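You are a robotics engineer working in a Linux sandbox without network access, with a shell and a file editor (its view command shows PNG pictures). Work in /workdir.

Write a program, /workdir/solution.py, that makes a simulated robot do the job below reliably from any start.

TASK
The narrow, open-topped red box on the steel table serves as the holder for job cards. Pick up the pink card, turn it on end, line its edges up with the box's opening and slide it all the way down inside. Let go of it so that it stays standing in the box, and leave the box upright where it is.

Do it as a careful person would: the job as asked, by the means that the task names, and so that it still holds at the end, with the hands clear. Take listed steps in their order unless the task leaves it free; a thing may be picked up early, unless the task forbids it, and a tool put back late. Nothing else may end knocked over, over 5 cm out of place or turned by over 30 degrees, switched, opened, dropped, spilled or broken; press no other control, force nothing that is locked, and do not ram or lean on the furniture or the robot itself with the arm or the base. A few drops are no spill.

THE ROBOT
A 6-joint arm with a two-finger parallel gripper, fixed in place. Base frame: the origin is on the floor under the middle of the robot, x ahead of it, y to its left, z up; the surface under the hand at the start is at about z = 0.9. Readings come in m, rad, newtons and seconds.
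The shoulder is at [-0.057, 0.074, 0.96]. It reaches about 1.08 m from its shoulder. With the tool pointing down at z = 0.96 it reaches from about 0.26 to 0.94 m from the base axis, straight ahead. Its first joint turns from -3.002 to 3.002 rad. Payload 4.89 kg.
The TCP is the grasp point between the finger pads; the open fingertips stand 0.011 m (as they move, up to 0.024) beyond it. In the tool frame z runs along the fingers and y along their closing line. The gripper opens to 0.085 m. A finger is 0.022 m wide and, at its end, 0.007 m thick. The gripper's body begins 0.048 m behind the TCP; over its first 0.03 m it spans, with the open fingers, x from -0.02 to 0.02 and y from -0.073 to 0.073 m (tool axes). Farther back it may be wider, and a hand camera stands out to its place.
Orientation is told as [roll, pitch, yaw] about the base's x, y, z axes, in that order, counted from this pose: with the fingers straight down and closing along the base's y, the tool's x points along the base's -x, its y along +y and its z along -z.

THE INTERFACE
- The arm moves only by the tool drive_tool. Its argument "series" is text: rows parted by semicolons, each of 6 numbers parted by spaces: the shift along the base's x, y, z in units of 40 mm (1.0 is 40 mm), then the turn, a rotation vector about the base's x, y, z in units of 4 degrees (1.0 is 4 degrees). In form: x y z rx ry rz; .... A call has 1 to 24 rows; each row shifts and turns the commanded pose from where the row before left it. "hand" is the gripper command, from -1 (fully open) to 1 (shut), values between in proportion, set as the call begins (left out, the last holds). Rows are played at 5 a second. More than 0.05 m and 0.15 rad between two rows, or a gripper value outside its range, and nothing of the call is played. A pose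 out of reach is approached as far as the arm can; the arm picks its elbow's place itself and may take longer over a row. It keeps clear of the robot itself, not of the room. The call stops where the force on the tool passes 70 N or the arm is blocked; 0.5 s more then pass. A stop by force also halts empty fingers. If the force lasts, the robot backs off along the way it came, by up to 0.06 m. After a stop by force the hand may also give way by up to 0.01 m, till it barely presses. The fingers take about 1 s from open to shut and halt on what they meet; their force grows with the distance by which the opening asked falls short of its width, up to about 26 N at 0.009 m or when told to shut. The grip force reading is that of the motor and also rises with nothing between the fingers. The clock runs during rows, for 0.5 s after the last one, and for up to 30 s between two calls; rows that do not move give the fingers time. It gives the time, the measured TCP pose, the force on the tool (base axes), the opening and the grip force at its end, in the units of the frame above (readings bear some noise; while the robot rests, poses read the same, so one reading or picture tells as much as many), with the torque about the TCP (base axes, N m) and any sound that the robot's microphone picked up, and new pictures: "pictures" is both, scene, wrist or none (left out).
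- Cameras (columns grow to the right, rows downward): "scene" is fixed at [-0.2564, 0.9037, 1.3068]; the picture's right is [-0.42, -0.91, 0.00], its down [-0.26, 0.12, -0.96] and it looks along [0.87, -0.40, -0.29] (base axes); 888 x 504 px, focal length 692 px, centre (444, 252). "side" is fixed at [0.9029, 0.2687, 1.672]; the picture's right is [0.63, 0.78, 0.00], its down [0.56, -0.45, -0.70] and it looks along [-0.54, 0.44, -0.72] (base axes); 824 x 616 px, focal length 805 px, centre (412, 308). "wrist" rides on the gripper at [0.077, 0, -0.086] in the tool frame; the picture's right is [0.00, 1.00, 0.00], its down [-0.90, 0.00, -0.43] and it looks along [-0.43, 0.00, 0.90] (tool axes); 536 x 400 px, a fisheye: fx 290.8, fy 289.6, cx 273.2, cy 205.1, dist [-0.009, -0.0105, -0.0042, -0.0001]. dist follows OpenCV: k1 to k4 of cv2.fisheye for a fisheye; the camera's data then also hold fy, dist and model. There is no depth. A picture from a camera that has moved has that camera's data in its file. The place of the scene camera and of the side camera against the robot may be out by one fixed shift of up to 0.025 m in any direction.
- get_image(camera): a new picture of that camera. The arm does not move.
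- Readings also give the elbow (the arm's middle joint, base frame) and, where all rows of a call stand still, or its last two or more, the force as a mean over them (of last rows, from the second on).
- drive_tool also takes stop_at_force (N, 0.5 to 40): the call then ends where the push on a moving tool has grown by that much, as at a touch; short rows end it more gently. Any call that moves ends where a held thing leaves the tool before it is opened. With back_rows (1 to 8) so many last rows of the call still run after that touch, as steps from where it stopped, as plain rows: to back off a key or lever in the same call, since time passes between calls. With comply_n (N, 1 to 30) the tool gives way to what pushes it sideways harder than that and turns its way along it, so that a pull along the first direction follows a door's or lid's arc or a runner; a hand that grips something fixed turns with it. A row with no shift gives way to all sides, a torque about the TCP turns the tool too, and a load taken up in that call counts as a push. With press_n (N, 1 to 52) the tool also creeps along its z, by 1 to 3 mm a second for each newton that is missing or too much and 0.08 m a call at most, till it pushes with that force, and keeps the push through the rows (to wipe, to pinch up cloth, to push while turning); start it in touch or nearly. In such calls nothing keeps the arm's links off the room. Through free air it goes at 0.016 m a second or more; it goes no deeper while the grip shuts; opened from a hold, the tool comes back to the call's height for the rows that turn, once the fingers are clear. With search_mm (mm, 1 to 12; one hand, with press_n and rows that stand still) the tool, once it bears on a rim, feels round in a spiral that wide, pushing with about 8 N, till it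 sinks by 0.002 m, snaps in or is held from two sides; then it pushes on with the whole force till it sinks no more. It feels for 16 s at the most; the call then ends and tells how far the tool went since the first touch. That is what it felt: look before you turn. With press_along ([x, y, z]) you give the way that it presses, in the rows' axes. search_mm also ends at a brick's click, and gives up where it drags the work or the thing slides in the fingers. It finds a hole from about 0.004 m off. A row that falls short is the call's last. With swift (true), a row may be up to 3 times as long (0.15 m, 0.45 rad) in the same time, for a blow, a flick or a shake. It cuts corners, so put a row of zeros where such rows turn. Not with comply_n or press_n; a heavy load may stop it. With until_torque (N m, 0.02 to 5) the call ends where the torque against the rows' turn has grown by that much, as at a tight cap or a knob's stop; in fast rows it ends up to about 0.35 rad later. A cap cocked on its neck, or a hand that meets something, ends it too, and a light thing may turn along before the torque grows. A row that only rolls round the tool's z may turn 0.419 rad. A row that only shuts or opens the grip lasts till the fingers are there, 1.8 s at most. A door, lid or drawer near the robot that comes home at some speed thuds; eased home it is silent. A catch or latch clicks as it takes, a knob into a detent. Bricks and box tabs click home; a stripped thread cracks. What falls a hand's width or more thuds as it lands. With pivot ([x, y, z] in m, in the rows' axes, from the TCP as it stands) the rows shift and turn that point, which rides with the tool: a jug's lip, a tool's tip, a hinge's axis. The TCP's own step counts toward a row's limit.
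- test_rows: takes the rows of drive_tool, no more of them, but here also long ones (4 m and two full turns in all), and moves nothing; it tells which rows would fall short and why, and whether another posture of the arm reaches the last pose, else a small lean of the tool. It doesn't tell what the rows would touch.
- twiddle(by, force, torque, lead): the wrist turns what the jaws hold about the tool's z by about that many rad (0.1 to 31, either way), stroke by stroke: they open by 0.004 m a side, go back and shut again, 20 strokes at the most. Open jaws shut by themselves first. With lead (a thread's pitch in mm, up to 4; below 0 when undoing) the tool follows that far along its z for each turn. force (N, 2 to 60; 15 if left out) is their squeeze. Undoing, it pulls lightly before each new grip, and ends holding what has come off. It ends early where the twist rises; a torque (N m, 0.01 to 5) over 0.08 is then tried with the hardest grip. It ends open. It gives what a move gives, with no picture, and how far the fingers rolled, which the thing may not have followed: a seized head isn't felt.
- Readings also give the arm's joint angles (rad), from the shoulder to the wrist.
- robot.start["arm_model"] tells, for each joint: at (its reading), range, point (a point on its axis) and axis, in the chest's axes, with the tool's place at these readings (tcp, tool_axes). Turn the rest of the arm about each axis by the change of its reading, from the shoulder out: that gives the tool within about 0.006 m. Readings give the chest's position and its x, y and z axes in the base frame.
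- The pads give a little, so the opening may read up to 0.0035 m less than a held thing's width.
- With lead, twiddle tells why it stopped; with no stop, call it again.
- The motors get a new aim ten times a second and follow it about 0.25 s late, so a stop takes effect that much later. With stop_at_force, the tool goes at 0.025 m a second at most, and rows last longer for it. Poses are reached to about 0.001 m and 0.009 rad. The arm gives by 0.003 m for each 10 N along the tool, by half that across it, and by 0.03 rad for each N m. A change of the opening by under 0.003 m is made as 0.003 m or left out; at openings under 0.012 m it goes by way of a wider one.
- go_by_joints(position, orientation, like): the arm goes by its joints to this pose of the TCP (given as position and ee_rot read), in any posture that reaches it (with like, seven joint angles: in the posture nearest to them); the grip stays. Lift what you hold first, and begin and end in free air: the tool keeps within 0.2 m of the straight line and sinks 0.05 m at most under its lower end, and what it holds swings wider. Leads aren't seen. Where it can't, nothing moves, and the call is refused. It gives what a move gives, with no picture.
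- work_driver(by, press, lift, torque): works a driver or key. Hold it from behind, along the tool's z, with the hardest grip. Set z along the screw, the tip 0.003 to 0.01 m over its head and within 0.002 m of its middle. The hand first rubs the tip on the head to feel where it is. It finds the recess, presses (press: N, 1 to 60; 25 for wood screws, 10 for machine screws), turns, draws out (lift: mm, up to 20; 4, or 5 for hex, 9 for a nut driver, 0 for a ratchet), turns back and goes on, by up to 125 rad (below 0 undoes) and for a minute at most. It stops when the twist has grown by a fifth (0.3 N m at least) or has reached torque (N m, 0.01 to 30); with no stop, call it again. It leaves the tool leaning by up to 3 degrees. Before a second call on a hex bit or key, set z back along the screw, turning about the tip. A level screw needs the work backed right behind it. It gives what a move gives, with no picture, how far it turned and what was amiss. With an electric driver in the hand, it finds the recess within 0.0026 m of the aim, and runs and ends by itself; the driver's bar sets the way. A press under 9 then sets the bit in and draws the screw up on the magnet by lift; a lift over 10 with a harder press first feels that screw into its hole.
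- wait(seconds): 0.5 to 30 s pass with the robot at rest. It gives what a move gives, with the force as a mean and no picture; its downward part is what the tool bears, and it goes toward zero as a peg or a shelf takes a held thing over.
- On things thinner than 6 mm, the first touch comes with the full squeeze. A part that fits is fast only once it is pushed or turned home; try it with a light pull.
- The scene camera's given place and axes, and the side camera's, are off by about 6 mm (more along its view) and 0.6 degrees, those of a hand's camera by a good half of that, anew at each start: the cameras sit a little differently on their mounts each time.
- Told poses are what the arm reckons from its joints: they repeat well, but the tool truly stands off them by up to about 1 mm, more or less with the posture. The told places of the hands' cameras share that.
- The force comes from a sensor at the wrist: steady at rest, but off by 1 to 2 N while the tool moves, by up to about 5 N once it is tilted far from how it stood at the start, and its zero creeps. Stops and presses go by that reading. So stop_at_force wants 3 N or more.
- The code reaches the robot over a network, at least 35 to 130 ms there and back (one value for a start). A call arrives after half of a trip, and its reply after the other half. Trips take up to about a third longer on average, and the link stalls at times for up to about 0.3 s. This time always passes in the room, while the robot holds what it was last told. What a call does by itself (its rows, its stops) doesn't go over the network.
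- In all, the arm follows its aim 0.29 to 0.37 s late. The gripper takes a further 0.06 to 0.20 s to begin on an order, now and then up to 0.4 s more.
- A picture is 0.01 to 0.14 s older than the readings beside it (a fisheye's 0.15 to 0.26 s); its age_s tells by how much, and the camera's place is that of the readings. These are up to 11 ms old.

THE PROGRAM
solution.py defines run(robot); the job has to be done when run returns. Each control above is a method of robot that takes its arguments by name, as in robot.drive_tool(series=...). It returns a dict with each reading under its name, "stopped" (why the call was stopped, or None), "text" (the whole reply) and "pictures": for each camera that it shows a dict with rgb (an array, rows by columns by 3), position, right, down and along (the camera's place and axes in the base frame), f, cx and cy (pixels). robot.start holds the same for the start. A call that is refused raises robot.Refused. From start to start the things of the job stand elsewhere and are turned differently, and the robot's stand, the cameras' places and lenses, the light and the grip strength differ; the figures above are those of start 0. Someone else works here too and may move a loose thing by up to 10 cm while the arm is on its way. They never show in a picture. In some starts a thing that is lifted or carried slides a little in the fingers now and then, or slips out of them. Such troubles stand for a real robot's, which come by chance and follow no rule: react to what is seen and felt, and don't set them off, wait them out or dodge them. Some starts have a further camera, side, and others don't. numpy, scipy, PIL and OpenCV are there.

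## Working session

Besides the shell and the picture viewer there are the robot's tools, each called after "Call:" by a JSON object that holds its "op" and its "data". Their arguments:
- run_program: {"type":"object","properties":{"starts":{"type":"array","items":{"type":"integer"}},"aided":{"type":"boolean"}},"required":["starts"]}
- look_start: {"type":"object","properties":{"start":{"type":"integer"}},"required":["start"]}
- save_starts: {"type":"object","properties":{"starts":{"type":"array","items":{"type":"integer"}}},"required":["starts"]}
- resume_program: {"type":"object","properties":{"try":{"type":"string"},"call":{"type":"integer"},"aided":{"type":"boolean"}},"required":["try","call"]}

Start 0 reads:
time_s: 0.0
position: [0.229, 0.5174, 1.1775]
ee_rot: [0.0, 0.0, 0.0]
ft_force: [0.0, 0.0, 0.0]
moment: [0.0, 0.0, 0.0]
gripper_width: 0.0853
gripper_force: 0.0
joint angles: [1.007, 0.087, 0.0, 1.391, 1.478, 1.571, 1.007]
elbow: [0.074, 0.035, 1.3831]
chest position: [0.0001, 0.0, 0.9601]
chest axes: [[1.0, 0.0, 0.0], [0.0, 1.0, 0.0], [0.0, 0.0, 1.0]]
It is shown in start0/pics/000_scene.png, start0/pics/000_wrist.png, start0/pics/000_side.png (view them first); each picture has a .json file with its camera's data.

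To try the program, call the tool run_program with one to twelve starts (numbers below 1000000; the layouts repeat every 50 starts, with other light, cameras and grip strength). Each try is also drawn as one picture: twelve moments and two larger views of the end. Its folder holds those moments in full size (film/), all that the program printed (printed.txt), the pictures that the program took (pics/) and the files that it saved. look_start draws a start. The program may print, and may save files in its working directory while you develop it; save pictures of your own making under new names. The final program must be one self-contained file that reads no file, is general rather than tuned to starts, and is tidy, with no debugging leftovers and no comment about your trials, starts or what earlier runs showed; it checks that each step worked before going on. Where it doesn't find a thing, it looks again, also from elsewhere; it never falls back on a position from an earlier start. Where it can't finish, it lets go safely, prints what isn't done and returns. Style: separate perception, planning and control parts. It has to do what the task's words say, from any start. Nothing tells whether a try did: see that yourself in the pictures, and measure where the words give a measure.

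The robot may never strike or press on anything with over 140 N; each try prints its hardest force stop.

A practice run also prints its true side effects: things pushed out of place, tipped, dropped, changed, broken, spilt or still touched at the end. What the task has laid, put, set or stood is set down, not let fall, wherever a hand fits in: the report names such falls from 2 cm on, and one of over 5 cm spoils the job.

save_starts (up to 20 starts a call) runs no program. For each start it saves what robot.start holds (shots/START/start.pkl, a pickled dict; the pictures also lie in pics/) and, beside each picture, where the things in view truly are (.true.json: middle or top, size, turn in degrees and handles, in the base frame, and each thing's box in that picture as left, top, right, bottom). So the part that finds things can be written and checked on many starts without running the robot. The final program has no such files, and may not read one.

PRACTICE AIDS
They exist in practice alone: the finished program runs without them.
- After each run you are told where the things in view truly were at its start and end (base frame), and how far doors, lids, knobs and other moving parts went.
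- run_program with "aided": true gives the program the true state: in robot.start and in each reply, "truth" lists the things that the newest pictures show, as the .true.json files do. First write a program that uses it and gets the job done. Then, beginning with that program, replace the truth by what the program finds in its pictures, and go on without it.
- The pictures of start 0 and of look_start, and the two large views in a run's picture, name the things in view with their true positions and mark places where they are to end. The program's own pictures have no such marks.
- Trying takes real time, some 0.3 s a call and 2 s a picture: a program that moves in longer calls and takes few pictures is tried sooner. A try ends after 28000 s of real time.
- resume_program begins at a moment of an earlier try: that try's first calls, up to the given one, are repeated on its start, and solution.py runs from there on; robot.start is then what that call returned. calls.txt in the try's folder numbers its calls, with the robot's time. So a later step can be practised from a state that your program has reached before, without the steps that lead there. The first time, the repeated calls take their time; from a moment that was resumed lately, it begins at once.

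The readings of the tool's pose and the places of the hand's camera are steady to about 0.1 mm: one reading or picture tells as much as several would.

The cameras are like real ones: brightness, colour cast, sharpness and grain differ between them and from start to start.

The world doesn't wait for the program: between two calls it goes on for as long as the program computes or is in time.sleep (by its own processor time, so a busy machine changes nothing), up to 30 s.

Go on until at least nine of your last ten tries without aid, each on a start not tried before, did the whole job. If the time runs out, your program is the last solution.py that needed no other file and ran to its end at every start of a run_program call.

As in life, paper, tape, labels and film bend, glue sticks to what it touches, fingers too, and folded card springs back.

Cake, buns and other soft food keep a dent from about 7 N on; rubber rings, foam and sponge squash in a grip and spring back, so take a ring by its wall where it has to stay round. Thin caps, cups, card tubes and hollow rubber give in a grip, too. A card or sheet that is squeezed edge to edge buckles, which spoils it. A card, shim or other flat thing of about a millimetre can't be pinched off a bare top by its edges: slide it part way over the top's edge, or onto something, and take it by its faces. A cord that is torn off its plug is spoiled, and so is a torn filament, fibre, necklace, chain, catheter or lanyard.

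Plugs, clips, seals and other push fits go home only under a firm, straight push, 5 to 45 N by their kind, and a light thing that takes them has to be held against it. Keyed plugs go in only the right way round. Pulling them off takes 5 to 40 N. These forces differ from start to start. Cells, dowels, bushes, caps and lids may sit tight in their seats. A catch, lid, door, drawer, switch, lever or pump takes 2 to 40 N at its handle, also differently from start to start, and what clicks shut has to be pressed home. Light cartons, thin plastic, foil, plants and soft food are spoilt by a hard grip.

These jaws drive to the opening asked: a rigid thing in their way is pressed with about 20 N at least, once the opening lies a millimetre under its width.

```bash
cd /workdir; ls -laR . | head -50; cat start0/pics/*.json; nproc; python3 -c "import cv2, scipy, numpy; print(cv2.__version__, scipy.__version__, numpy.__version__)"
```

```text
.:
total 16
drwxr-xr-x  4 agent agent 4096 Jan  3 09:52 .
drwxr-xr-x 22 root  root  4096 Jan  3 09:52 ..
drwxr-xr-x  2 agent agent 4096 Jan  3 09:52 pics
drwxr-xr-x  3 agent agent 4096 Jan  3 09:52 start0

./pics:
total 8
drwxr-xr-x 2 agent agent 4096 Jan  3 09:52 .
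drwxr-xr-x 4 agent agent 4096 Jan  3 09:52 ..

./start0:
total 12
drwxr-xr-x 3 agent agent 4096 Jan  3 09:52 .
drwxr-xr-x 4 agent agent 4096 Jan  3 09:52 ..
drwxr-xr-x 2 agent agent 4096 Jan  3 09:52 pics

./start0/pics:
total 1716
drwxr-xr-x 2 agent agent   4096 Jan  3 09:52 .
drwxr-xr-x 3 agent agent   4096 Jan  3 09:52 ..
-rw-r--r-- 1 agent agent    198 Jan  1  1970 000_scene.json
-rw-r--r-- 1 agent agent 675467 Jan  1  1970 000_scene.png
-rw-r--r-- 1 agent agent    195 Jan  1  1970 000_side.json
-rw-r--r-- 1 agent agent 737893 Jan  1  1970 000_side.png
-rw-r--r-- 1 agent agent    273 Jan  1  1970 000_wrist.json
-rw-r--r-- 1 agent agent 319253 Jan  1  1970 000_wrist.png
{"position": [-0.2564, 0.9037, 1.3068], "right": [-0.4179, -0.9085, 0.0], "down": [-0.26, 0.1196, -0.9582], "along": [0.8705, -0.4004, -0.2862], "f": 692.4, "cx": 444.0, "cy": 252.0, "age_s": 0.118}{"position": [0.9029, 0.2687, 1.672], "right": [0.6285, 0.7778, 0.0], "down": [0.5579, -0.4508, -0.6968], "along": [-0.542, 0.4379, -0.7173], "f": 805.3, "cx": 412.0, "cy": 308.0, "age_s": 0.115}{"position": [0.1522, 0.5162, 1.2633], "right": [0.0006, 1.0, 0.0012], "down": [0.9032, -0.0011, 0.4292], "along": [0.4292, 0.0009, -0.9032], "f": 290.8, "cx": 273.2, "cy": 205.1, "fy": 289.6, "dist": [-0.009, -0.0105, -0.0042, -0.0001], "model": "fisheye", "age_s": 0.189}2
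4.12.0 1.16.1 2.3.5
```

View /workdir/start0/pics/000_scene.png

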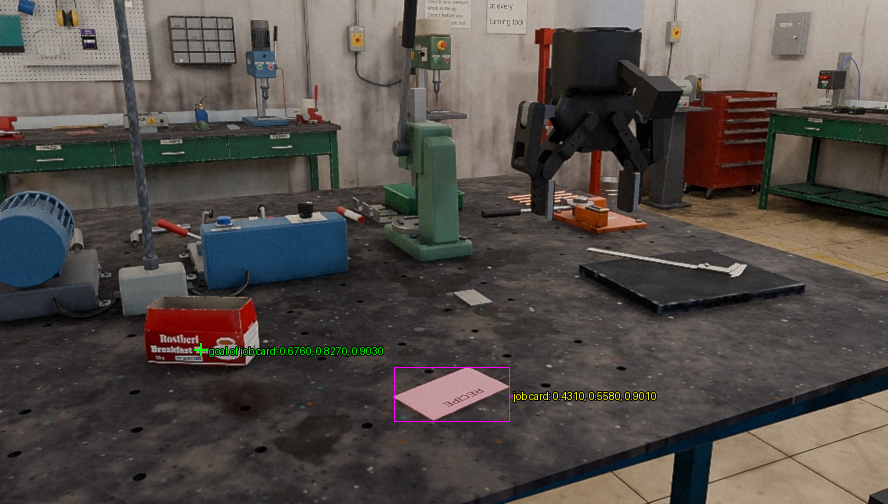

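View /workdir/start0/pics/000_wrist.png

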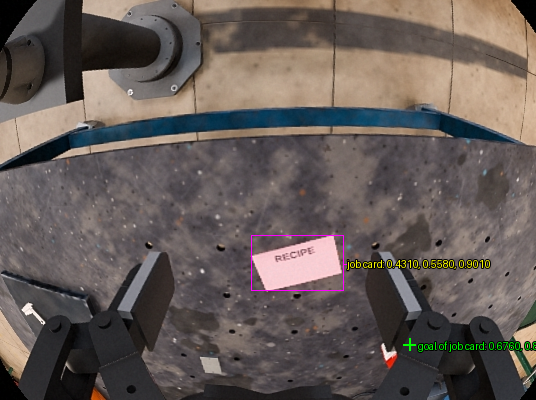

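View /workdir/start0/pics/000_side.png

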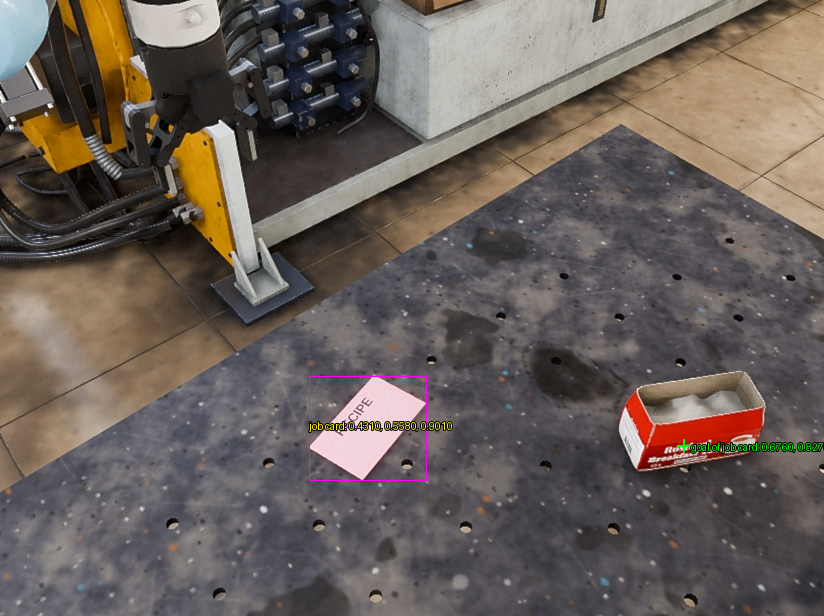

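Call:
{"op": "save_starts", "data": {"starts": [0,1,2,3,4,5,6,7,8,9,10,11,12,13,14,15,16,17,18,19]}}

```text
shots/0: start.pkl, pics/000_scene.true.json, pics/000_wrist.true.json, pics/000_side.true.json
shots/1: start.pkl, pics/000_scene.true.json, pics/000_wrist.true.json, pics/000_side.true.json
shots/2: start.pkl, pics/000_scene.true.json, pics/000_wrist.true.json, pics/000_side.true.json
shots/3: start.pkl, pics/000_scene.true.json, pics/000_wrist.true.json, pics/000_side.true.json
shots/4: start.pkl, pics/000_scene.true.json, pics/000_wrist.true.json, pics/000_side.true.json
shots/5: start.pkl, pics/000_scene.true.json, pics/000_wrist.true.json, pics/000_side.true.json
shots/6: start.pkl, pics/000_scene.true.json, pics/000_wrist.true.json, pics/000_side.true.json
shots/7: start.pkl, pics/000_scene.true.json, pics/000_wrist.true.json, pics/000_side.true.json
shots/8: start.pkl, pics/000_scene.true.json, pics/000_wrist.true.json, pics/000_side.true.json
shots/9: start.pkl, pics/000_scene.true.json, pics/000_wrist.true.json, pics/000_side.true.json
shots/10: start.pkl, pics/000_scene.true.json, pics/000_wrist.true.json, pics/000_side.true.json
shots/11: start.pkl, pics/000_scene.true.json, pics/000_wrist.true.json, pics/000_side.true.json
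shots/12: start.pkl, pics/000_scene.true.json, pics/000_wrist.true.json, pics/000_side.true.json
shots/13: start.pkl, pics/000_scene.true.json, pics/000_wrist.true.json, pics/000_side.true.json
shots/14: start.pkl, pics/000_scene.true.json, pics/000_wrist.true.json, pics/000_side.true.json
shots/15: start.pkl, pics/000_scene.true.json, pics/000_wrist.true.json, pics/000_side.true.json
shots/16: start.pkl, pics/000_scene.true.json, pics/000_wrist.true.json, pics/000_side.true.json
shots/17: start.pkl, pics/000_scene.true.json, pics/000_wrist.true.json, pics/000_side.true.json
shots/18: start.pkl, pics/000_scene.true.json, pics/000_wrist.true.json, pics/000_side.true.json
shots/19: start.pkl, pics/000_scene.true.json, pics/000_wrist.true.json, pics/000_side.true.json
```

```bash
cd /workdir; ls shots/0 shots/0/pics; cat shots/0/pics/*.true.json; python3 -c "
import pickle
d=pickle.load(open('shots/0/start.pkl','rb'))
for k,v in d.items():
    if k=='pictures':
        for c,p in v.items(): print(c,{a:(b if a!='rgb' else b.shape) for a,b in p.items()})
    else: print(k,v)
"
```

```text
shots/0:
pics
start.pkl

shots/0/pics:
000_scene.json
000_scene.png
000_scene.true.json
000_side.json
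000_side.png
000_side.true.json
000_wrist.json
000_wrist.png
000_wrist.true.json
{"time_s": 0.0, "things": [{"name": "job card", "centre": [0.431, 0.558, 0.901], "size": [0.127, 0.076, 0.002], "yaw": 107.0, "tilt": 0, "foot_top_z": [0.9, 0.902], "box": [394, 367, 509, 421]}, {"name": "tea box", "top": [0.676, 0.827, 0.903], "size": [0.13, 0.056], "yaw": 62.0}]}{"time_s": 0.0, "things": [{"name": "job card", "centre": [0.431, 0.558, 0.901], "size": [0.127, 0.076, 0.002], "yaw": 107.0, "tilt": 0, "foot_top_z": [0.9, 0.902], "box": [309, 376, 426, 480]}, {"name": "tea box", "top": [0.676, 0.827, 0.903], "size": [0.13, 0.056], "yaw": 62.0}]}{"time_s": 0.0, "things": [{"name": "job card", "centre": [0.431, 0.558, 0.901], "size": [0.127, 0.076, 0.002], "yaw": 107.0, "tilt": 0, "foot_top_z": [0.9, 0.902], "box": [251, 235, 343, 290]}, {"name": "tea box", "top": [0.676, 0.827, 0.903], "size": [0.13, 0.056], "yaw": 62.0}]}stopped None
text time_s: 0.0
position: [0.229, 0.5174, 1.1775]
ee_rot: [0.0, 0.0, 0.0]
ft_force: [0.0, 0.0, 0.0]
moment: [0.0, 0.0, 0.0]
gripper_width: 0.0853
gripper_force: 0.0
joint angles: [1.007, 0.087, 0.0, 1.391, 1.478, 1.571, 1.007]
elbow: [0.074, 0.035, 1.3831]
chest position: [0.0001, 0.0, 0.9601]
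chest axes: [[1.0, 0.0, 0.0], [0.0, 1.0, 0.0], [0.0, 0.0, 1.0]]
time_s 0.0
position [0.229, 0.5174, 1.1775]
ee_rot [0.0, 0.0, 0.0]
ft_force [0.0, 0.0, 0.0]
moment [0.0, 0.0, 0.0]
gripper_width 0.0853
gripper_force 0.0
joint angles [1.007, 0.087, 0.0, 1.391, 1.478, 1.571, 1.007]
elbow [0.074, 0.035, 1.3831]
chest position [0.0001, 0.0, 0.9601]
chest axes [[1.0, 0.0, 0.0], [0.0, 1.0, 0.0], [0.0, 0.0, 1.0]]
scene {'position': array([-0.2564,  0.9037,  1.3068]), 'right': array([-0.4179, -0.9085,  0.    ]), 'down': array([-0.26  ,  0.1196, -0.9582]), 'along': array([ 0.8705, -0.4004, -0.2862]), 'f': 692.4, 'cx': 444.0, 'cy': 252.0, 'age_s': 0.118, 'rgb': (504, 888, 3)}
wrist {'position': array([0.1522, 0.5162, 1.2633]), 'right': array([6.0e-04, 1.0e+00, 1.2e-03]), 'down': array([ 0.9032, -0.0011,  0.4292]), 'along': array([ 4.292e-01,  9.000e-04, -9.032e-01]), 'f': 290.8, 'cx': 273.2, 'cy': 205.1, 'fy': 289.6, 'dist': array([-0.009 , -0.0105, -0.0042, -0.0001]), 'model': 'fisheye', 'age_s': 0.189, 'rgb': (400, 536, 3)}
side {'position': array([0.9029, 0.2687, 1.672 ]), 'right': array([0.6285, 0.7778, 0.    ]), 'down': array([ 0.5579, -0.4508, -0.6968]), 'along': array([-0.542 ,  0.4379, -0.7173]), 'f': 805.3, 'cx': 412.0, 'cy': 308.0, 'age_s': 0.115, 'rgb': (616, 824, 3)}
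arm_model {'at': [1.00653, 0.08744, 0.0, 1.39103, 1.47882, 1.5708, 1.00636], 'range': [[-2.96706, 2.96706], [-1.65806, 1.95477], [0.0, 0.0], [0.03491, 2.86234], [-1.15192, 4.76475], [-2.96706, 2.96706], [-3.05433, 3.05433]], 'point': [[0.06, 0.0, 0.0], [-0.0566, 0.0738, 0.0], [-0.0566, 0.0738, 0.0], [0.0739, 0.0351, 0.4234], [0.2827, 0.3649, 0.4595], [0.1754, 0.4328, 0.4595], [0.2289, 0.5174, 0.3595]], 'axis': [[0.0, 0.0, 1.0], [-0.8449, 0.5349, 0.0], [0.0, 0.0, 0.0], [-0.8449, 0.5349, 0.0], [0.8449, -0.5349, 0.0], [-0.5349, -0.8449, -0.0002], [0.0001, 0.0002, -1.0]], 'slides': [False, False, False, False, False, False, False], 'tcp': [0.2289, 0.5174, 0.2175], 'tool_axes': [[-1.0, 0.0, -0.0001], [0.0, 1.0, 0.0002], [0.0001, 0.0002, -1.0]]}
```

Call:
{"op": "save_starts", "data": {"starts": [20,21,22,23,24,25,26,27,28,29]}}

```text
shots/20: start.pkl, pics/000_scene.true.json, pics/000_wrist.true.json, pics/000_side.true.json
shots/21: start.pkl, pics/000_scene.true.json, pics/000_wrist.true.json, pics/000_side.true.json
shots/22: start.pkl, pics/000_scene.true.json, pics/000_wrist.true.json, pics/000_side.true.json
shots/23: start.pkl, pics/000_scene.true.json, pics/000_wrist.true.json, pics/000_side.true.json
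shots/24: start.pkl, pics/000_scene.true.json, pics/000_wrist.true.json, pics/000_side.true.json
shots/25: start.pkl, pics/000_scene.true.json, pics/000_wrist.true.json, pics/000_side.true.json
shots/26: start.pkl, pics/000_scene.true.json, pics/000_wrist.true.json, pics/000_side.true.json
shots/27: start.pkl, pics/000_scene.true.json, pics/000_wrist.true.json, pics/000_side.true.json
shots/28: start.pkl, pics/000_scene.true.json, pics/000_wrist.true.json, pics/000_side.true.json
shots/29: start.pkl, pics/000_scene.true.json, pics/000_wrist.true.json, pics/000_side.true.json
```

```bash
cd /workdir; cat > summ.py <<'E'
import pickle, json, glob, numpy as np, cv2, os
ids=sorted(int(x) for x in os.listdir('shots'))
for i in ids:
    d=pickle.load(open(f'shots/{i}/start.pkl','rb'))
    T={}
    for f in glob.glob(f'shots/{i}/pics/*.true.json'):
        for t in json.load(open(f))['things']: T[t['name']]=t
    print(i,d['position'],d['ee_rot'],d['chest position'],list(d['pictures']), d['gripper_width'])
    for n,t in T.items(): print('    ',n,{k:v for k,v in t.items() if k not in('name','box')})
E
python3 summ.py
```

```text
0 [0.229, 0.5174, 1.1775] [0.0, 0.0, 0.0] [0.0001, 0.0, 0.9601] ['scene', 'wrist', 'side'] 0.0853
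     job card {'centre': [0.431, 0.558, 0.901], 'size': [0.127, 0.076, 0.002], 'yaw': 107.0, 'tilt': 0, 'foot_top_z': [0.9, 0.902]}
     tea box {'top': [0.676, 0.827, 0.903], 'size': [0.13, 0.056], 'yaw': 62.0}
1 [0.5159, 0.1311, 1.1713] [0.0, -0.002, 0.0] [0.0, -0.0001, 0.9599] ['scene', 'wrist', 'side'] 0.0852
     job card {'centre': [0.299, 0.314, 0.901], 'size': [0.127, 0.076, 0.002], 'yaw': -72.0, 'tilt': 0, 'foot_top_z': [0.9, 0.902]}
     tea box {'centre': [0.53, 0.412, 0.939], 'size': [0.14, 0.066, 0.078], 'yaw': 86.0, 'tilt': 0, 'foot_top_z': [0.9, 0.978]}
     type plate {'centre': [0.6, 0.237, 0.902], 'size': [0.07, 0.04, 0.005], 'yaw': 0.0, 'tilt': 0, 'foot_top_z': [0.9, 0.905]}
     steel setting plate {'centre': [0.517, -0.166, 0.909], 'size': [0.25, 0.31, 0.018], 'yaw': -4.0, 'tilt': 0, 'foot_top_z': [0.9, 0.918]}
     vernier caliper {'centre': [0.603, -0.185, 0.92], 'size': [0.299, 0.096, 0.004], 'yaw': 29.0, 'tilt': 0, 'foot_top_z': [0.918, 0.922]}
     caliper slide {'centre': [0.501, -0.232, 0.923], 'moves': 'slides', 'axis': [0.87, 0.49, 0.0], 'now': 0.0, 'shut_open': [0.0, 0.14]}
2 [0.3807, 0.411, 1.1704] [0.002, 0.0, 0.001] [-0.0001, -0.0001, 0.9602] ['scene', 'wrist', 'side'] 0.0853
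     job card {'centre': [0.417, 0.57, 0.901], 'size': [0.127, 0.076, 0.002], 'yaw': -99.0, 'tilt': 0, 'foot_top_z': [0.9, 0.902]}
     tea box {'top': [0.541, 0.905, 0.903], 'size': [0.13, 0.056], 'yaw': 20.0}
     type plate {'centre': [0.53, 0.48, 0.902], 'size': [0.07, 0.04, 0.005], 'yaw': 0.0, 'tilt': 0, 'foot_top_z': [0.9, 0.905]}
     steel setting plate {'centre': [0.448, 0.077, 0.909], 'size': [0.25, 0.31, 0.018], 'yaw': -4.0, 'tilt': 0, 'foot_top_z': [0.9, 0.918]}
3 [0.2291, 0.5225, 1.1217] [0.0, 0.0, 0.002] [-0.0001, -0.0, 0.9601] ['scene', 'wrist', 'side'] 0.0851
     job card {'centre': [0.283, 0.598, 0.901], 'size': [0.127, 0.076, 0.002], 'yaw': 121.0, 'tilt': 0, 'foot_top_z': [0.9, 0.902]}
     tea box {'top': [0.71, 0.724, 0.903], 'size': [0.13, 0.056], 'yaw': -141.0}
     type plate {'centre': [0.6, 0.529, 0.902], 'size': [0.07, 0.04, 0.005], 'yaw': 0.0, 'tilt': 0, 'foot_top_z': [0.9, 0.905]}
4 [0.5603, -0.0052, 1.1949] [0.0, 0.002, 0.0] [-0.0001, 0.0, 0.9601] ['scene', 'wrist', 'side'] 0.0851
     job card {'centre': [0.479, 0.494, 0.901], 'size': [0.127, 0.076, 0.002], 'yaw': -166.0, 'tilt': 0, 'foot_top_z': [0.9, 0.902]}
     tea box {'top': [0.706, 0.519, 0.903], 'size': [0.13, 0.056], 'yaw': -10.0}
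     vernier caliper {'centre': [0.603, -0.028, 0.92], 'size': [0.299, 0.096, 0.004], 'yaw': 29.0, 'tilt': 0, 'foot_top_z': [0.918, 0.922]}
     caliper slide {'centre': [0.501, -0.075, 0.923], 'moves': 'slides', 'axis': [0.87, 0.49, 0.0], 'now': 0.0, 'shut_open': [0.0, 0.14]}
     steel setting plate {'centre': [0.517, -0.009, 0.909], 'size': [0.25, 0.31, 0.018], 'yaw': -4.0, 'tilt': 0, 'foot_top_z': [0.9, 0.918]}
5 [0.2762, 0.4878, 1.1617] [0.002, 0.001, 0.0] [-0.0001, -0.0001, 0.9601] ['scene', 'wrist', 'side'] 0.0853
     job card {'centre': [0.493, 0.241, 0.901], 'size': [0.127, 0.076, 0.002], 'yaw': 144.0, 'tilt': 0, 'foot_top_z': [0.9, 0.902]}
     tea box {'centre': [0.342, 0.514, 0.939], 'size': [0.14, 0.066, 0.078], 'yaw': 8.0, 'tilt': 0, 'foot_top_z': [0.9, 0.978]}
     type plate {'centre': [0.6, 0.346, 0.902], 'size': [0.07, 0.04, 0.005], 'yaw': 0.0, 'tilt': 0, 'foot_top_z': [0.9, 0.905]}
6 [0.4422, 0.1717, 1.1648] [0.0, 0.0, 0.0] [-0.0002, -0.0, 0.9601] ['scene', 'wrist', 'side'] 0.0851
     job card {'centre': [0.669, 0.093, 0.901], 'size': [0.127, 0.076, 0.002], 'yaw': 125.0, 'tilt': 0, 'foot_top_z': [0.9, 0.902]}
     tea box {'top': [0.58, 0.614, 0.903], 'size': [0.13, 0.056], 'yaw': -167.0}
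     type plate {'centre': [0.7, 0.223, 0.902], 'size': [0.07, 0.04, 0.005], 'yaw': 0.0, 'tilt': 0, 'foot_top_z': [0.9, 0.905]}
7 [0.2898, 0.4616, 1.1748] [0.0, 0.0, 0.0] [-0.0, 0.0001, 0.9597] ['scene', 'wrist', 'side'] 0.0853
     job card {'centre': [0.593, 0.369, 0.901], 'size': [0.127, 0.076, 0.002], 'yaw': 21.0, 'tilt': 0, 'foot_top_z': [0.9, 0.902]}
     tea box {'top': [0.745, 0.527, 0.903], 'size': [0.13, 0.056], 'yaw': -20.0}
8 [0.4061, 0.2289, 1.122] [0.0, 0.0, 0.0] [-0.0, 0.0, 0.96] ['scene', 'wrist', 'side'] 0.0852
     job card {'centre': [0.342, 0.367, 0.901], 'size': [0.127, 0.076, 0.002], 'yaw': 120.0, 'tilt': 0, 'foot_top_z': [0.9, 0.902]}
     tea box {'centre': [0.619, 0.521, 0.939], 'size': [0.14, 0.066, 0.078], 'yaw': -165.0, 'tilt': 0, 'foot_top_z': [0.9, 0.978]}
     type plate {'centre': [0.65, 0.335, 0.902], 'size': [0.07, 0.04, 0.005], 'yaw': 0.0, 'tilt': 0, 'foot_top_z': [0.9, 0.905]}
     steel setting plate {'centre': [0.567, -0.068, 0.909], 'size': [0.25, 0.31, 0.018], 'yaw': -4.0, 'tilt': 0, 'foot_top_z': [0.9, 0.918]}
     vernier caliper {'centre': [0.653, -0.087, 0.92], 'size': [0.299, 0.096, 0.004], 'yaw': 29.0, 'tilt': 0, 'foot_top_z': [0.918, 0.922]}
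     caliper slide {'centre': [0.551, -0.134, 0.923], 'moves': 'slides', 'axis': [0.87, 0.49, 0.0], 'now': 0.0, 'shut_open': [0.0, 0.14]}
9 [0.2898, 0.3748, 1.2089] [0.0, -0.002, 0.002] [-0.0, 0.0001, 0.9599] ['scene', 'wrist', 'side'] 0.0852
     job card {'centre': [0.393, 0.548, 0.901], 'size': [0.127, 0.076, 0.002], 'yaw': -17.0, 'tilt': 0, 'foot_top_z': [0.9, 0.902]}
10 [0.5346, -0.1692, 1.1722] [0.0, -0.002, 0.0] [-0.0001, 0.0, 0.9601] ['scene', 'wrist', 'side'] 0.0851
     job card {'centre': [0.598, -0.216, 0.901], 'size': [0.127, 0.076, 0.002], 'yaw': 118.0, 'tilt': 0, 'foot_top_z': [0.9, 0.902]}
     tea box {'top': [0.786, 0.29, 0.903], 'size': [0.13, 0.056], 'yaw': 119.0}
     type plate {'centre': [0.849, -0.17, 0.902], 'size': [0.07, 0.04, 0.005], 'yaw': 0.0, 'tilt': 0, 'foot_top_z': [0.9, 0.905]}
11 [0.5499, 0.1241, 1.119] [0.0, 0.0, 0.0] [-0.0001, -0.0001, 0.96] ['scene', 'wrist', 'side'] 0.0851
     job card {'centre': [0.345, 0.382, 0.901], 'size': [0.127, 0.076, 0.002], 'yaw': -167.0, 'tilt': 0, 'foot_top_z': [0.9, 0.902]}
     tea box {'top': [0.41, 0.554, 0.903], 'size': [0.13, 0.056], 'yaw': 39.0}
     steel setting plate {'centre': [0.517, -0.012, 0.909], 'size': [0.25, 0.31, 0.018], 'yaw': -4.0, 'tilt': 0, 'foot_top_z': [0.9, 0.918]}
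     vernier caliper {'centre': [0.603, -0.031, 0.92], 'size': [0.299, 0.096, 0.004], 'yaw': 29.0, 'tilt': 0, 'foot_top_z': [0.918, 0.922]}
     caliper slide {'centre': [0.501, -0.078, 0.923], 'moves': 'slides', 'axis': [0.87, 0.49, 0.0], 'now': 0.0, 'shut_open': [0.0, 0.14]}
     type plate {'centre': [0.6, 0.39, 0.902], 'size': [0.07, 0.04, 0.005], 'yaw': 0.0, 'tilt': 0, 'foot_top_z': [0.9, 0.905]}
12 [0.4087, 0.1918, 1.1845] [0.0, 0.0, 0.0] [-0.0001, 0.0, 0.9601] ['scene', 'wrist', 'side'] 0.0852
     job card {'centre': [0.422, 0.256, 0.901], 'size': [0.127, 0.076, 0.002], 'yaw': -12.0, 'tilt': 0, 'foot_top_z': [0.9, 0.902]}
     tea box {'top': [0.569, 0.711, 0.903], 'size': [0.13, 0.056], 'yaw': 51.0}
     steel setting plate {'centre': [0.596, 0.027, 0.909], 'size': [0.25, 0.31, 0.018], 'yaw': -4.0, 'tilt': 0, 'foot_top_z': [0.9, 0.918]}
     caliper slide {'centre': [0.58, -0.039, 0.923], 'moves': 'slides', 'axis': [0.87, 0.49, 0.0], 'now': 0.0, 'shut_open': [0.0, 0.14]}
     vernier caliper {'centre': [0.682, 0.008, 0.92], 'size': [0.299, 0.096, 0.004], 'yaw': 29.0, 'tilt': 0, 'foot_top_z': [0.918, 0.922]}
13 [-0.008, 0.5459, 1.13] [0.002, 0.0, -0.002] [0.0002, 0.0, 0.9598] ['scene', 'wrist', 'side'] 0.0852
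     job card {'centre': [0.422, 0.444, 0.901], 'size': [0.127, 0.076, 0.002], 'yaw': -153.0, 'tilt': 0, 'foot_top_z': [0.9, 0.902]}
     tea box {'top': [0.583, 0.724, 0.903], 'size': [0.13, 0.056], 'yaw': 55.0}
14 [0.4417, 0.3438, 1.168] [-0.002, 0.0, 0.003] [0.0001, -0.0001, 0.96] ['scene', 'wrist', 'side'] 0.0853
     job card {'centre': [0.317, 0.512, 0.901], 'size': [0.127, 0.076, 0.002], 'yaw': -72.0, 'tilt': 0, 'foot_top_z': [0.9, 0.902]}
     tea box {'top': [0.403, 0.734, 0.903], 'size': [0.13, 0.056], 'yaw': -90.0}
     type plate {'centre': [0.6, 0.37, 0.902], 'size': [0.07, 0.04, 0.005], 'yaw': 0.0, 'tilt': 0, 'foot_top_z': [0.9, 0.905]}
15 [-0.0658, 0.4699, 1.2155] [0.002, 0.0, 0.0] [0.0, -0.0, 0.9598] ['scene', 'wrist', 'side'] 0.0853
     job card {'centre': [0.339, 0.311, 0.901], 'size': [0.127, 0.076, 0.002], 'yaw': 75.0, 'tilt': 0, 'foot_top_z': [0.9, 0.902]}
     tea box {'top': [0.343, 0.703, 0.903], 'size': [0.13, 0.056], 'yaw': 38.0}
16 [0.56, 0.1124, 1.1582] [0.002, -0.002, 0.0] [0.0, -0.0, 0.96] ['scene', 'wrist', 'side'] 0.0853
     job card {'centre': [0.353, 0.543, 0.901], 'size': [0.127, 0.076, 0.002], 'yaw': 0.0, 'tilt': 0, 'foot_top_z': [0.9, 0.902]}
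     tea box {'top': [0.625, 0.709, 0.903], 'size': [0.13, 0.056], 'yaw': 92.0}
     vernier caliper {'centre': [0.534, 0.008, 0.92], 'size': [0.299, 0.096, 0.004], 'yaw': 29.0, 'tilt': 0, 'foot_top_z': [0.918, 0.922]}
     steel setting plate {'centre': [0.448, 0.027, 0.909], 'size': [0.25, 0.31, 0.018], 'yaw': -4.0, 'tilt': 0, 'foot_top_z': [0.9, 0.918]}
     caliper slide {'centre': [0.432, -0.039, 0.923], 'moves': 'slides', 'axis': [0.87, 0.49, 0.0], 'now': 0.0, 'shut_open': [0.0, 0.14]}
     type plate {'centre': [0.531, 0.43, 0.902], 'size': [0.07, 0.04, 0.005], 'yaw': 0.0, 'tilt': 0, 'foot_top_z': [0.9, 0.905]}
17 [0.0516, 0.4712, 1.2156] [0.0, 0.0, 0.0] [0.0001, 0.0001, 0.9599] ['scene', 'wrist', 'side'] 0.0852
     job card {'centre': [0.435, 0.255, 0.901], 'size': [0.127, 0.076, 0.002], 'yaw': 13.0, 'tilt': 0, 'foot_top_z': [0.9, 0.902]}
18 [0.4211, 0.3695, 1.1531] [0.002, -0.002, 0.0] [-0.0001, 0.0, 0.96] ['scene', 'wrist', 'side'] 0.0853
     job card {'centre': [0.388, 0.443, 0.901], 'size': [0.127, 0.076, 0.002], 'yaw': 115.0, 'tilt': 0, 'foot_top_z': [0.9, 0.902]}
     tea box {'top': [0.635, 0.878, 0.903], 'size': [0.13, 0.056], 'yaw': -91.0}
19 [0.4304, 0.1996, 1.2165] [0.002, 0.002, 0.0] [-0.0001, -0.0003, 0.96] ['scene', 'wrist', 'side'] 0.0851
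     job card {'centre': [0.514, 0.458, 0.901], 'size': [0.127, 0.076, 0.002], 'yaw': -172.0, 'tilt': 0, 'foot_top_z': [0.9, 0.902]}
     tea box {'top': [0.42, 0.907, 0.903], 'size': [0.13, 0.056], 'yaw': 142.0}
     steel setting plate {'centre': [0.517, 0.129, 0.909], 'size': [0.25, 0.31, 0.018], 'yaw': -4.0, 'tilt': 0, 'foot_top_z': [0.9, 0.918]}
     caliper slide {'centre': [0.501, 0.063, 0.923], 'moves': 'slides', 'axis': [0.87, 0.49, 0.0], 'now': 0.0, 'shut_open': [0.0, 0.14]}
     vernier caliper {'centre': [0.603, 0.11, 0.92], 'size': [0.299, 0.096, 0.004], 'yaw': 29.0, 'tilt': 0, 'foot_top_z': [0.918, 0.922]}
20 [0.5352, 0.1469, 1.1304] [0.0, 0.0, 0.0] [-0.0, 0.0001, 0.9602] ['scene', 'wrist', 'side'] 0.0851
     job card {'centre': [0.515, 0.64, 0.901], 'size': [0.127, 0.076, 0.002], 'yaw': 124.0, 'tilt': 0, 'foot_top_z': [0.9, 0.902]}
     tea box {'top': [0.768, 0.613, 0.903], 'size': [0.13, 0.056], 'yaw': -42.0}
     steel setting plate {'centre': [0.706, 0.027, 0.909], 'size': [0.25, 0.31, 0.018], 'yaw': -4.0, 'tilt': 0, 'foot_top_z': [0.9, 0.918]}
     caliper slide {'centre': [0.69, -0.039, 0.923], 'moves': 'slides', 'axis': [0.87, 0.49, 0.0], 'now': 0.0, 'shut_open': [0.0, 0.14]}
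     vernier caliper {'centre': [0.792, 0.008, 0.92], 'size': [0.299, 0.096, 0.004], 'yaw': 29.0, 'tilt': 0, 'foot_top_z': [0.918, 0.922]}
     type plate {'centre': [0.788, 0.43, 0.902], 'size': [0.07, 0.04, 0.005], 'yaw': 0.0, 'tilt': 0, 'foot_top_z': [0.9, 0.905]}
21 [0.4284, 0.2768, 1.2171] [0.002, -0.002, 0.0] [0.0002, -0.0001, 0.96] ['scene', 'wrist', 'side'] 0.0852
     job card {'centre': [0.444, 0.564, 0.901], 'size': [0.127, 0.076, 0.002], 'yaw': -120.0, 'tilt': 0, 'foot_top_z': [0.9, 0.902]}
     tea box {'top': [0.465, 0.788, 0.903], 'size': [0.13, 0.056], 'yaw': 56.0}
     steel setting plate {'centre': [0.567, 0.188, 0.909], 'size': [0.25, 0.31, 0.018], 'yaw': -4.0, 'tilt': 0, 'foot_top_z': [0.9, 0.918]}
     caliper slide {'centre': [0.551, 0.122, 0.923], 'moves': 'slides', 'axis': [0.87, 0.49, 0.0], 'now': 0.0, 'shut_open': [0.0, 0.14]}
     vernier caliper {'centre': [0.653, 0.169, 0.92], 'size': [0.299, 0.096, 0.004], 'yaw': 29.0, 'tilt': 0, 'foot_top_z': [0.918, 0.922]}
22 [0.1988, 0.5033, 1.1422] [0.0, 0.0, -0.001] [0.0, -0.0001, 0.9599] ['scene', 'wrist', 'side'] 0.0852
     job card {'centre': [0.46, 0.305, 0.901], 'size': [0.127, 0.076, 0.002], 'yaw': 149.0, 'tilt': 0, 'foot_top_z': [0.9, 0.902]}
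23 [0.4744, -0.0143, 1.2237] [-0.002, -0.002, 0.002] [-0.0002, 0.0, 0.96] ['scene', 'wrist', 'side'] 0.0852
     job card {'centre': [0.632, 0.033, 0.901], 'size': [0.127, 0.076, 0.002], 'yaw': -95.0, 'tilt': 0, 'foot_top_z': [0.9, 0.902]}
     tea box {'top': [0.847, 0.06, 0.903], 'size': [0.13, 0.056], 'yaw': -87.0}
     steel setting plate {'centre': [0.448, -0.283, 0.909], 'size': [0.25, 0.31, 0.018], 'yaw': -49.0, 'tilt': 0, 'foot_top_z': [0.9, 0.918]}
     caliper slide {'centre': [0.391, -0.318, 0.923], 'moves': 'slides', 'axis': [0.96, -0.27, 0.0], 'now': 0.0, 'shut_open': [0.0, 0.14]}
     vernier caliper {'centre': [0.496, -0.358, 0.92], 'size': [0.299, 0.096, 0.004], 'yaw': -16.0, 'tilt': 0, 'foot_top_z': [0.918, 0.922]}
24 [0.5252, -0.1801, 1.1434] [0.0, 0.0, 0.0] [-0.0, -0.0001, 0.9601] ['scene', 'wrist', 'side'] 0.0853
     job card {'centre': [0.433, -0.293, 0.901], 'size': [0.127, 0.076, 0.002], 'yaw': -66.0, 'tilt': 0, 'foot_top_z': [0.9, 0.902]}
     tea box {'top': [0.843, 0.158, 0.903], 'size': [0.13, 0.056], 'yaw': -160.0}
     type plate {'centre': [0.75, -0.208, 0.902], 'size': [0.07, 0.04, 0.005], 'yaw': 0.0, 'tilt': 0, 'foot_top_z': [0.9, 0.905]}
25 [0.2325, 0.4232, 1.1256] [0.002, 0.0, -0.001] [-0.0, -0.0001, 0.96] ['scene', 'wrist', 'side'] 0.0853
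     job card {'centre': [0.405, 0.37, 0.901], 'size': [0.127, 0.076, 0.002], 'yaw': -128.0, 'tilt': 0, 'foot_top_z': [0.9, 0.902]}
     tea box {'centre': [0.415, 0.686, 0.939], 'size': [0.14, 0.066, 0.078], 'yaw': -159.0, 'tilt': 0, 'foot_top_z': [0.9, 0.978]}
26 [0.2648, 0.3935, 1.2051] [0.0, 0.0, 0.0] [0.0001, -0.0002, 0.9599] ['scene', 'wrist', 'side'] 0.0853
     job card {'centre': [0.365, 0.627, 0.901], 'size': [0.127, 0.076, 0.002], 'yaw': 73.0, 'tilt': 0, 'foot_top_z': [0.9, 0.902]}
     tea box {'top': [0.651, 0.63, 0.903], 'size': [0.13, 0.056], 'yaw': -141.0}
27 [0.4337, 0.192, 1.1673] [0.002, 0.0, 0.0] [-0.0001, 0.0, 0.9599] ['scene', 'wrist', 'side'] 0.0851
     job card {'centre': [0.481, 0.303, 0.901], 'size': [0.127, 0.076, 0.002], 'yaw': 62.0, 'tilt': 0, 'foot_top_z': [0.9, 0.902]}
     tea box {'top': [0.569, 0.642, 0.903], 'size': [0.13, 0.056], 'yaw': 24.0}
     type plate {'centre': [0.6, 0.268, 0.902], 'size': [0.07, 0.04, 0.005], 'yaw': 0.0, 'tilt': 0, 'foot_top_z': [0.9, 0.905]}
     steel setting plate {'centre': [0.517, -0.134, 0.909], 'size': [0.25, 0.31, 0.018], 'yaw': -4.0, 'tilt': 0, 'foot_top_z': [0.9, 0.918]}
     vernier caliper {'centre': [0.603, -0.153, 0.92], 'size': [0.299, 0.096, 0.004], 'yaw': 29.0, 'tilt': 0, 'foot_top_z': [0.918, 0.922]}
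28 [0.4954, -0.262, 1.2072] [0.0, 0.0, 0.0] [0.0, 0.0001, 0.96] ['scene', 'wrist', 'side'] 0.0853
     job card {'centre': [0.522, -0.076, 0.901], 'size': [0.127, 0.076, 0.002], 'yaw': -26.0, 'tilt': 0, 'foot_top_z': [0.9, 0.902]}
     type plate {'centre': [0.8, -0.234, 0.902], 'size': [0.07, 0.04, 0.005], 'yaw': 0.0, 'tilt': 0, 'foot_top_z': [0.9, 0.905]}
29 [-0.0364, 0.4346, 1.1827] [0.0, 0.0, 0.0] [0.0, -0.0001, 0.96] ['scene', 'wrist', 'side'] 0.0851
     job card {'centre': [0.46, 0.439, 0.901], 'size': [0.127, 0.076, 0.002], 'yaw': -178.0, 'tilt': 0, 'foot_top_z': [0.9, 0.902]}
     tea box {'top': [0.372, 0.631, 0.903], 'size': [0.13, 0.056], 'yaw': 139.0}
```

```bash
cd /workdir; cat > sheet.py <<'E'
import pickle, sys, numpy as np, cv2
def sheet(ids,cam,cols,scale,out):
    ims=[]
    for i in ids:
        d=pickle.load(open(f'shots/{i}/start.pkl','rb'))
        im=d['pictures'][cam]['rgb'][:,:,::-1].copy()
        im=cv2.resize(im,None,fx=scale,fy=scale,interpolation=cv2.INTER_AREA)
        cv2.putText(im,str(i),(5,25),0,0.8,(0,255,255),2)
        ims.append(im)
    H=max(i.shape[0] for i in ims);W=max(i.shape[1] for i in ims)
    rows=(len(ims)+cols-1)//cols
    S=np.zeros((rows*H,cols*W,3),np.uint8)
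    for k,im in enumerate(ims): S[k//cols*H:k//cols*H+im.shape[0],k%cols*W:k%cols*W+im.shape[1]]=im
    cv2.imwrite(out,S)
sheet(range(15),'scene',3,0.7,'/tmp/s1.png')
sheet(range(15,30),'scene',3,0.7,'/tmp/s2.png')
sheet(range(30),'wrist',6,0.6,'/tmp/s3.png')
sheet(range(30),'side',6,0.4,'/tmp/s4.png')
E
python3 sheet.py
```

```text
(no output)
```

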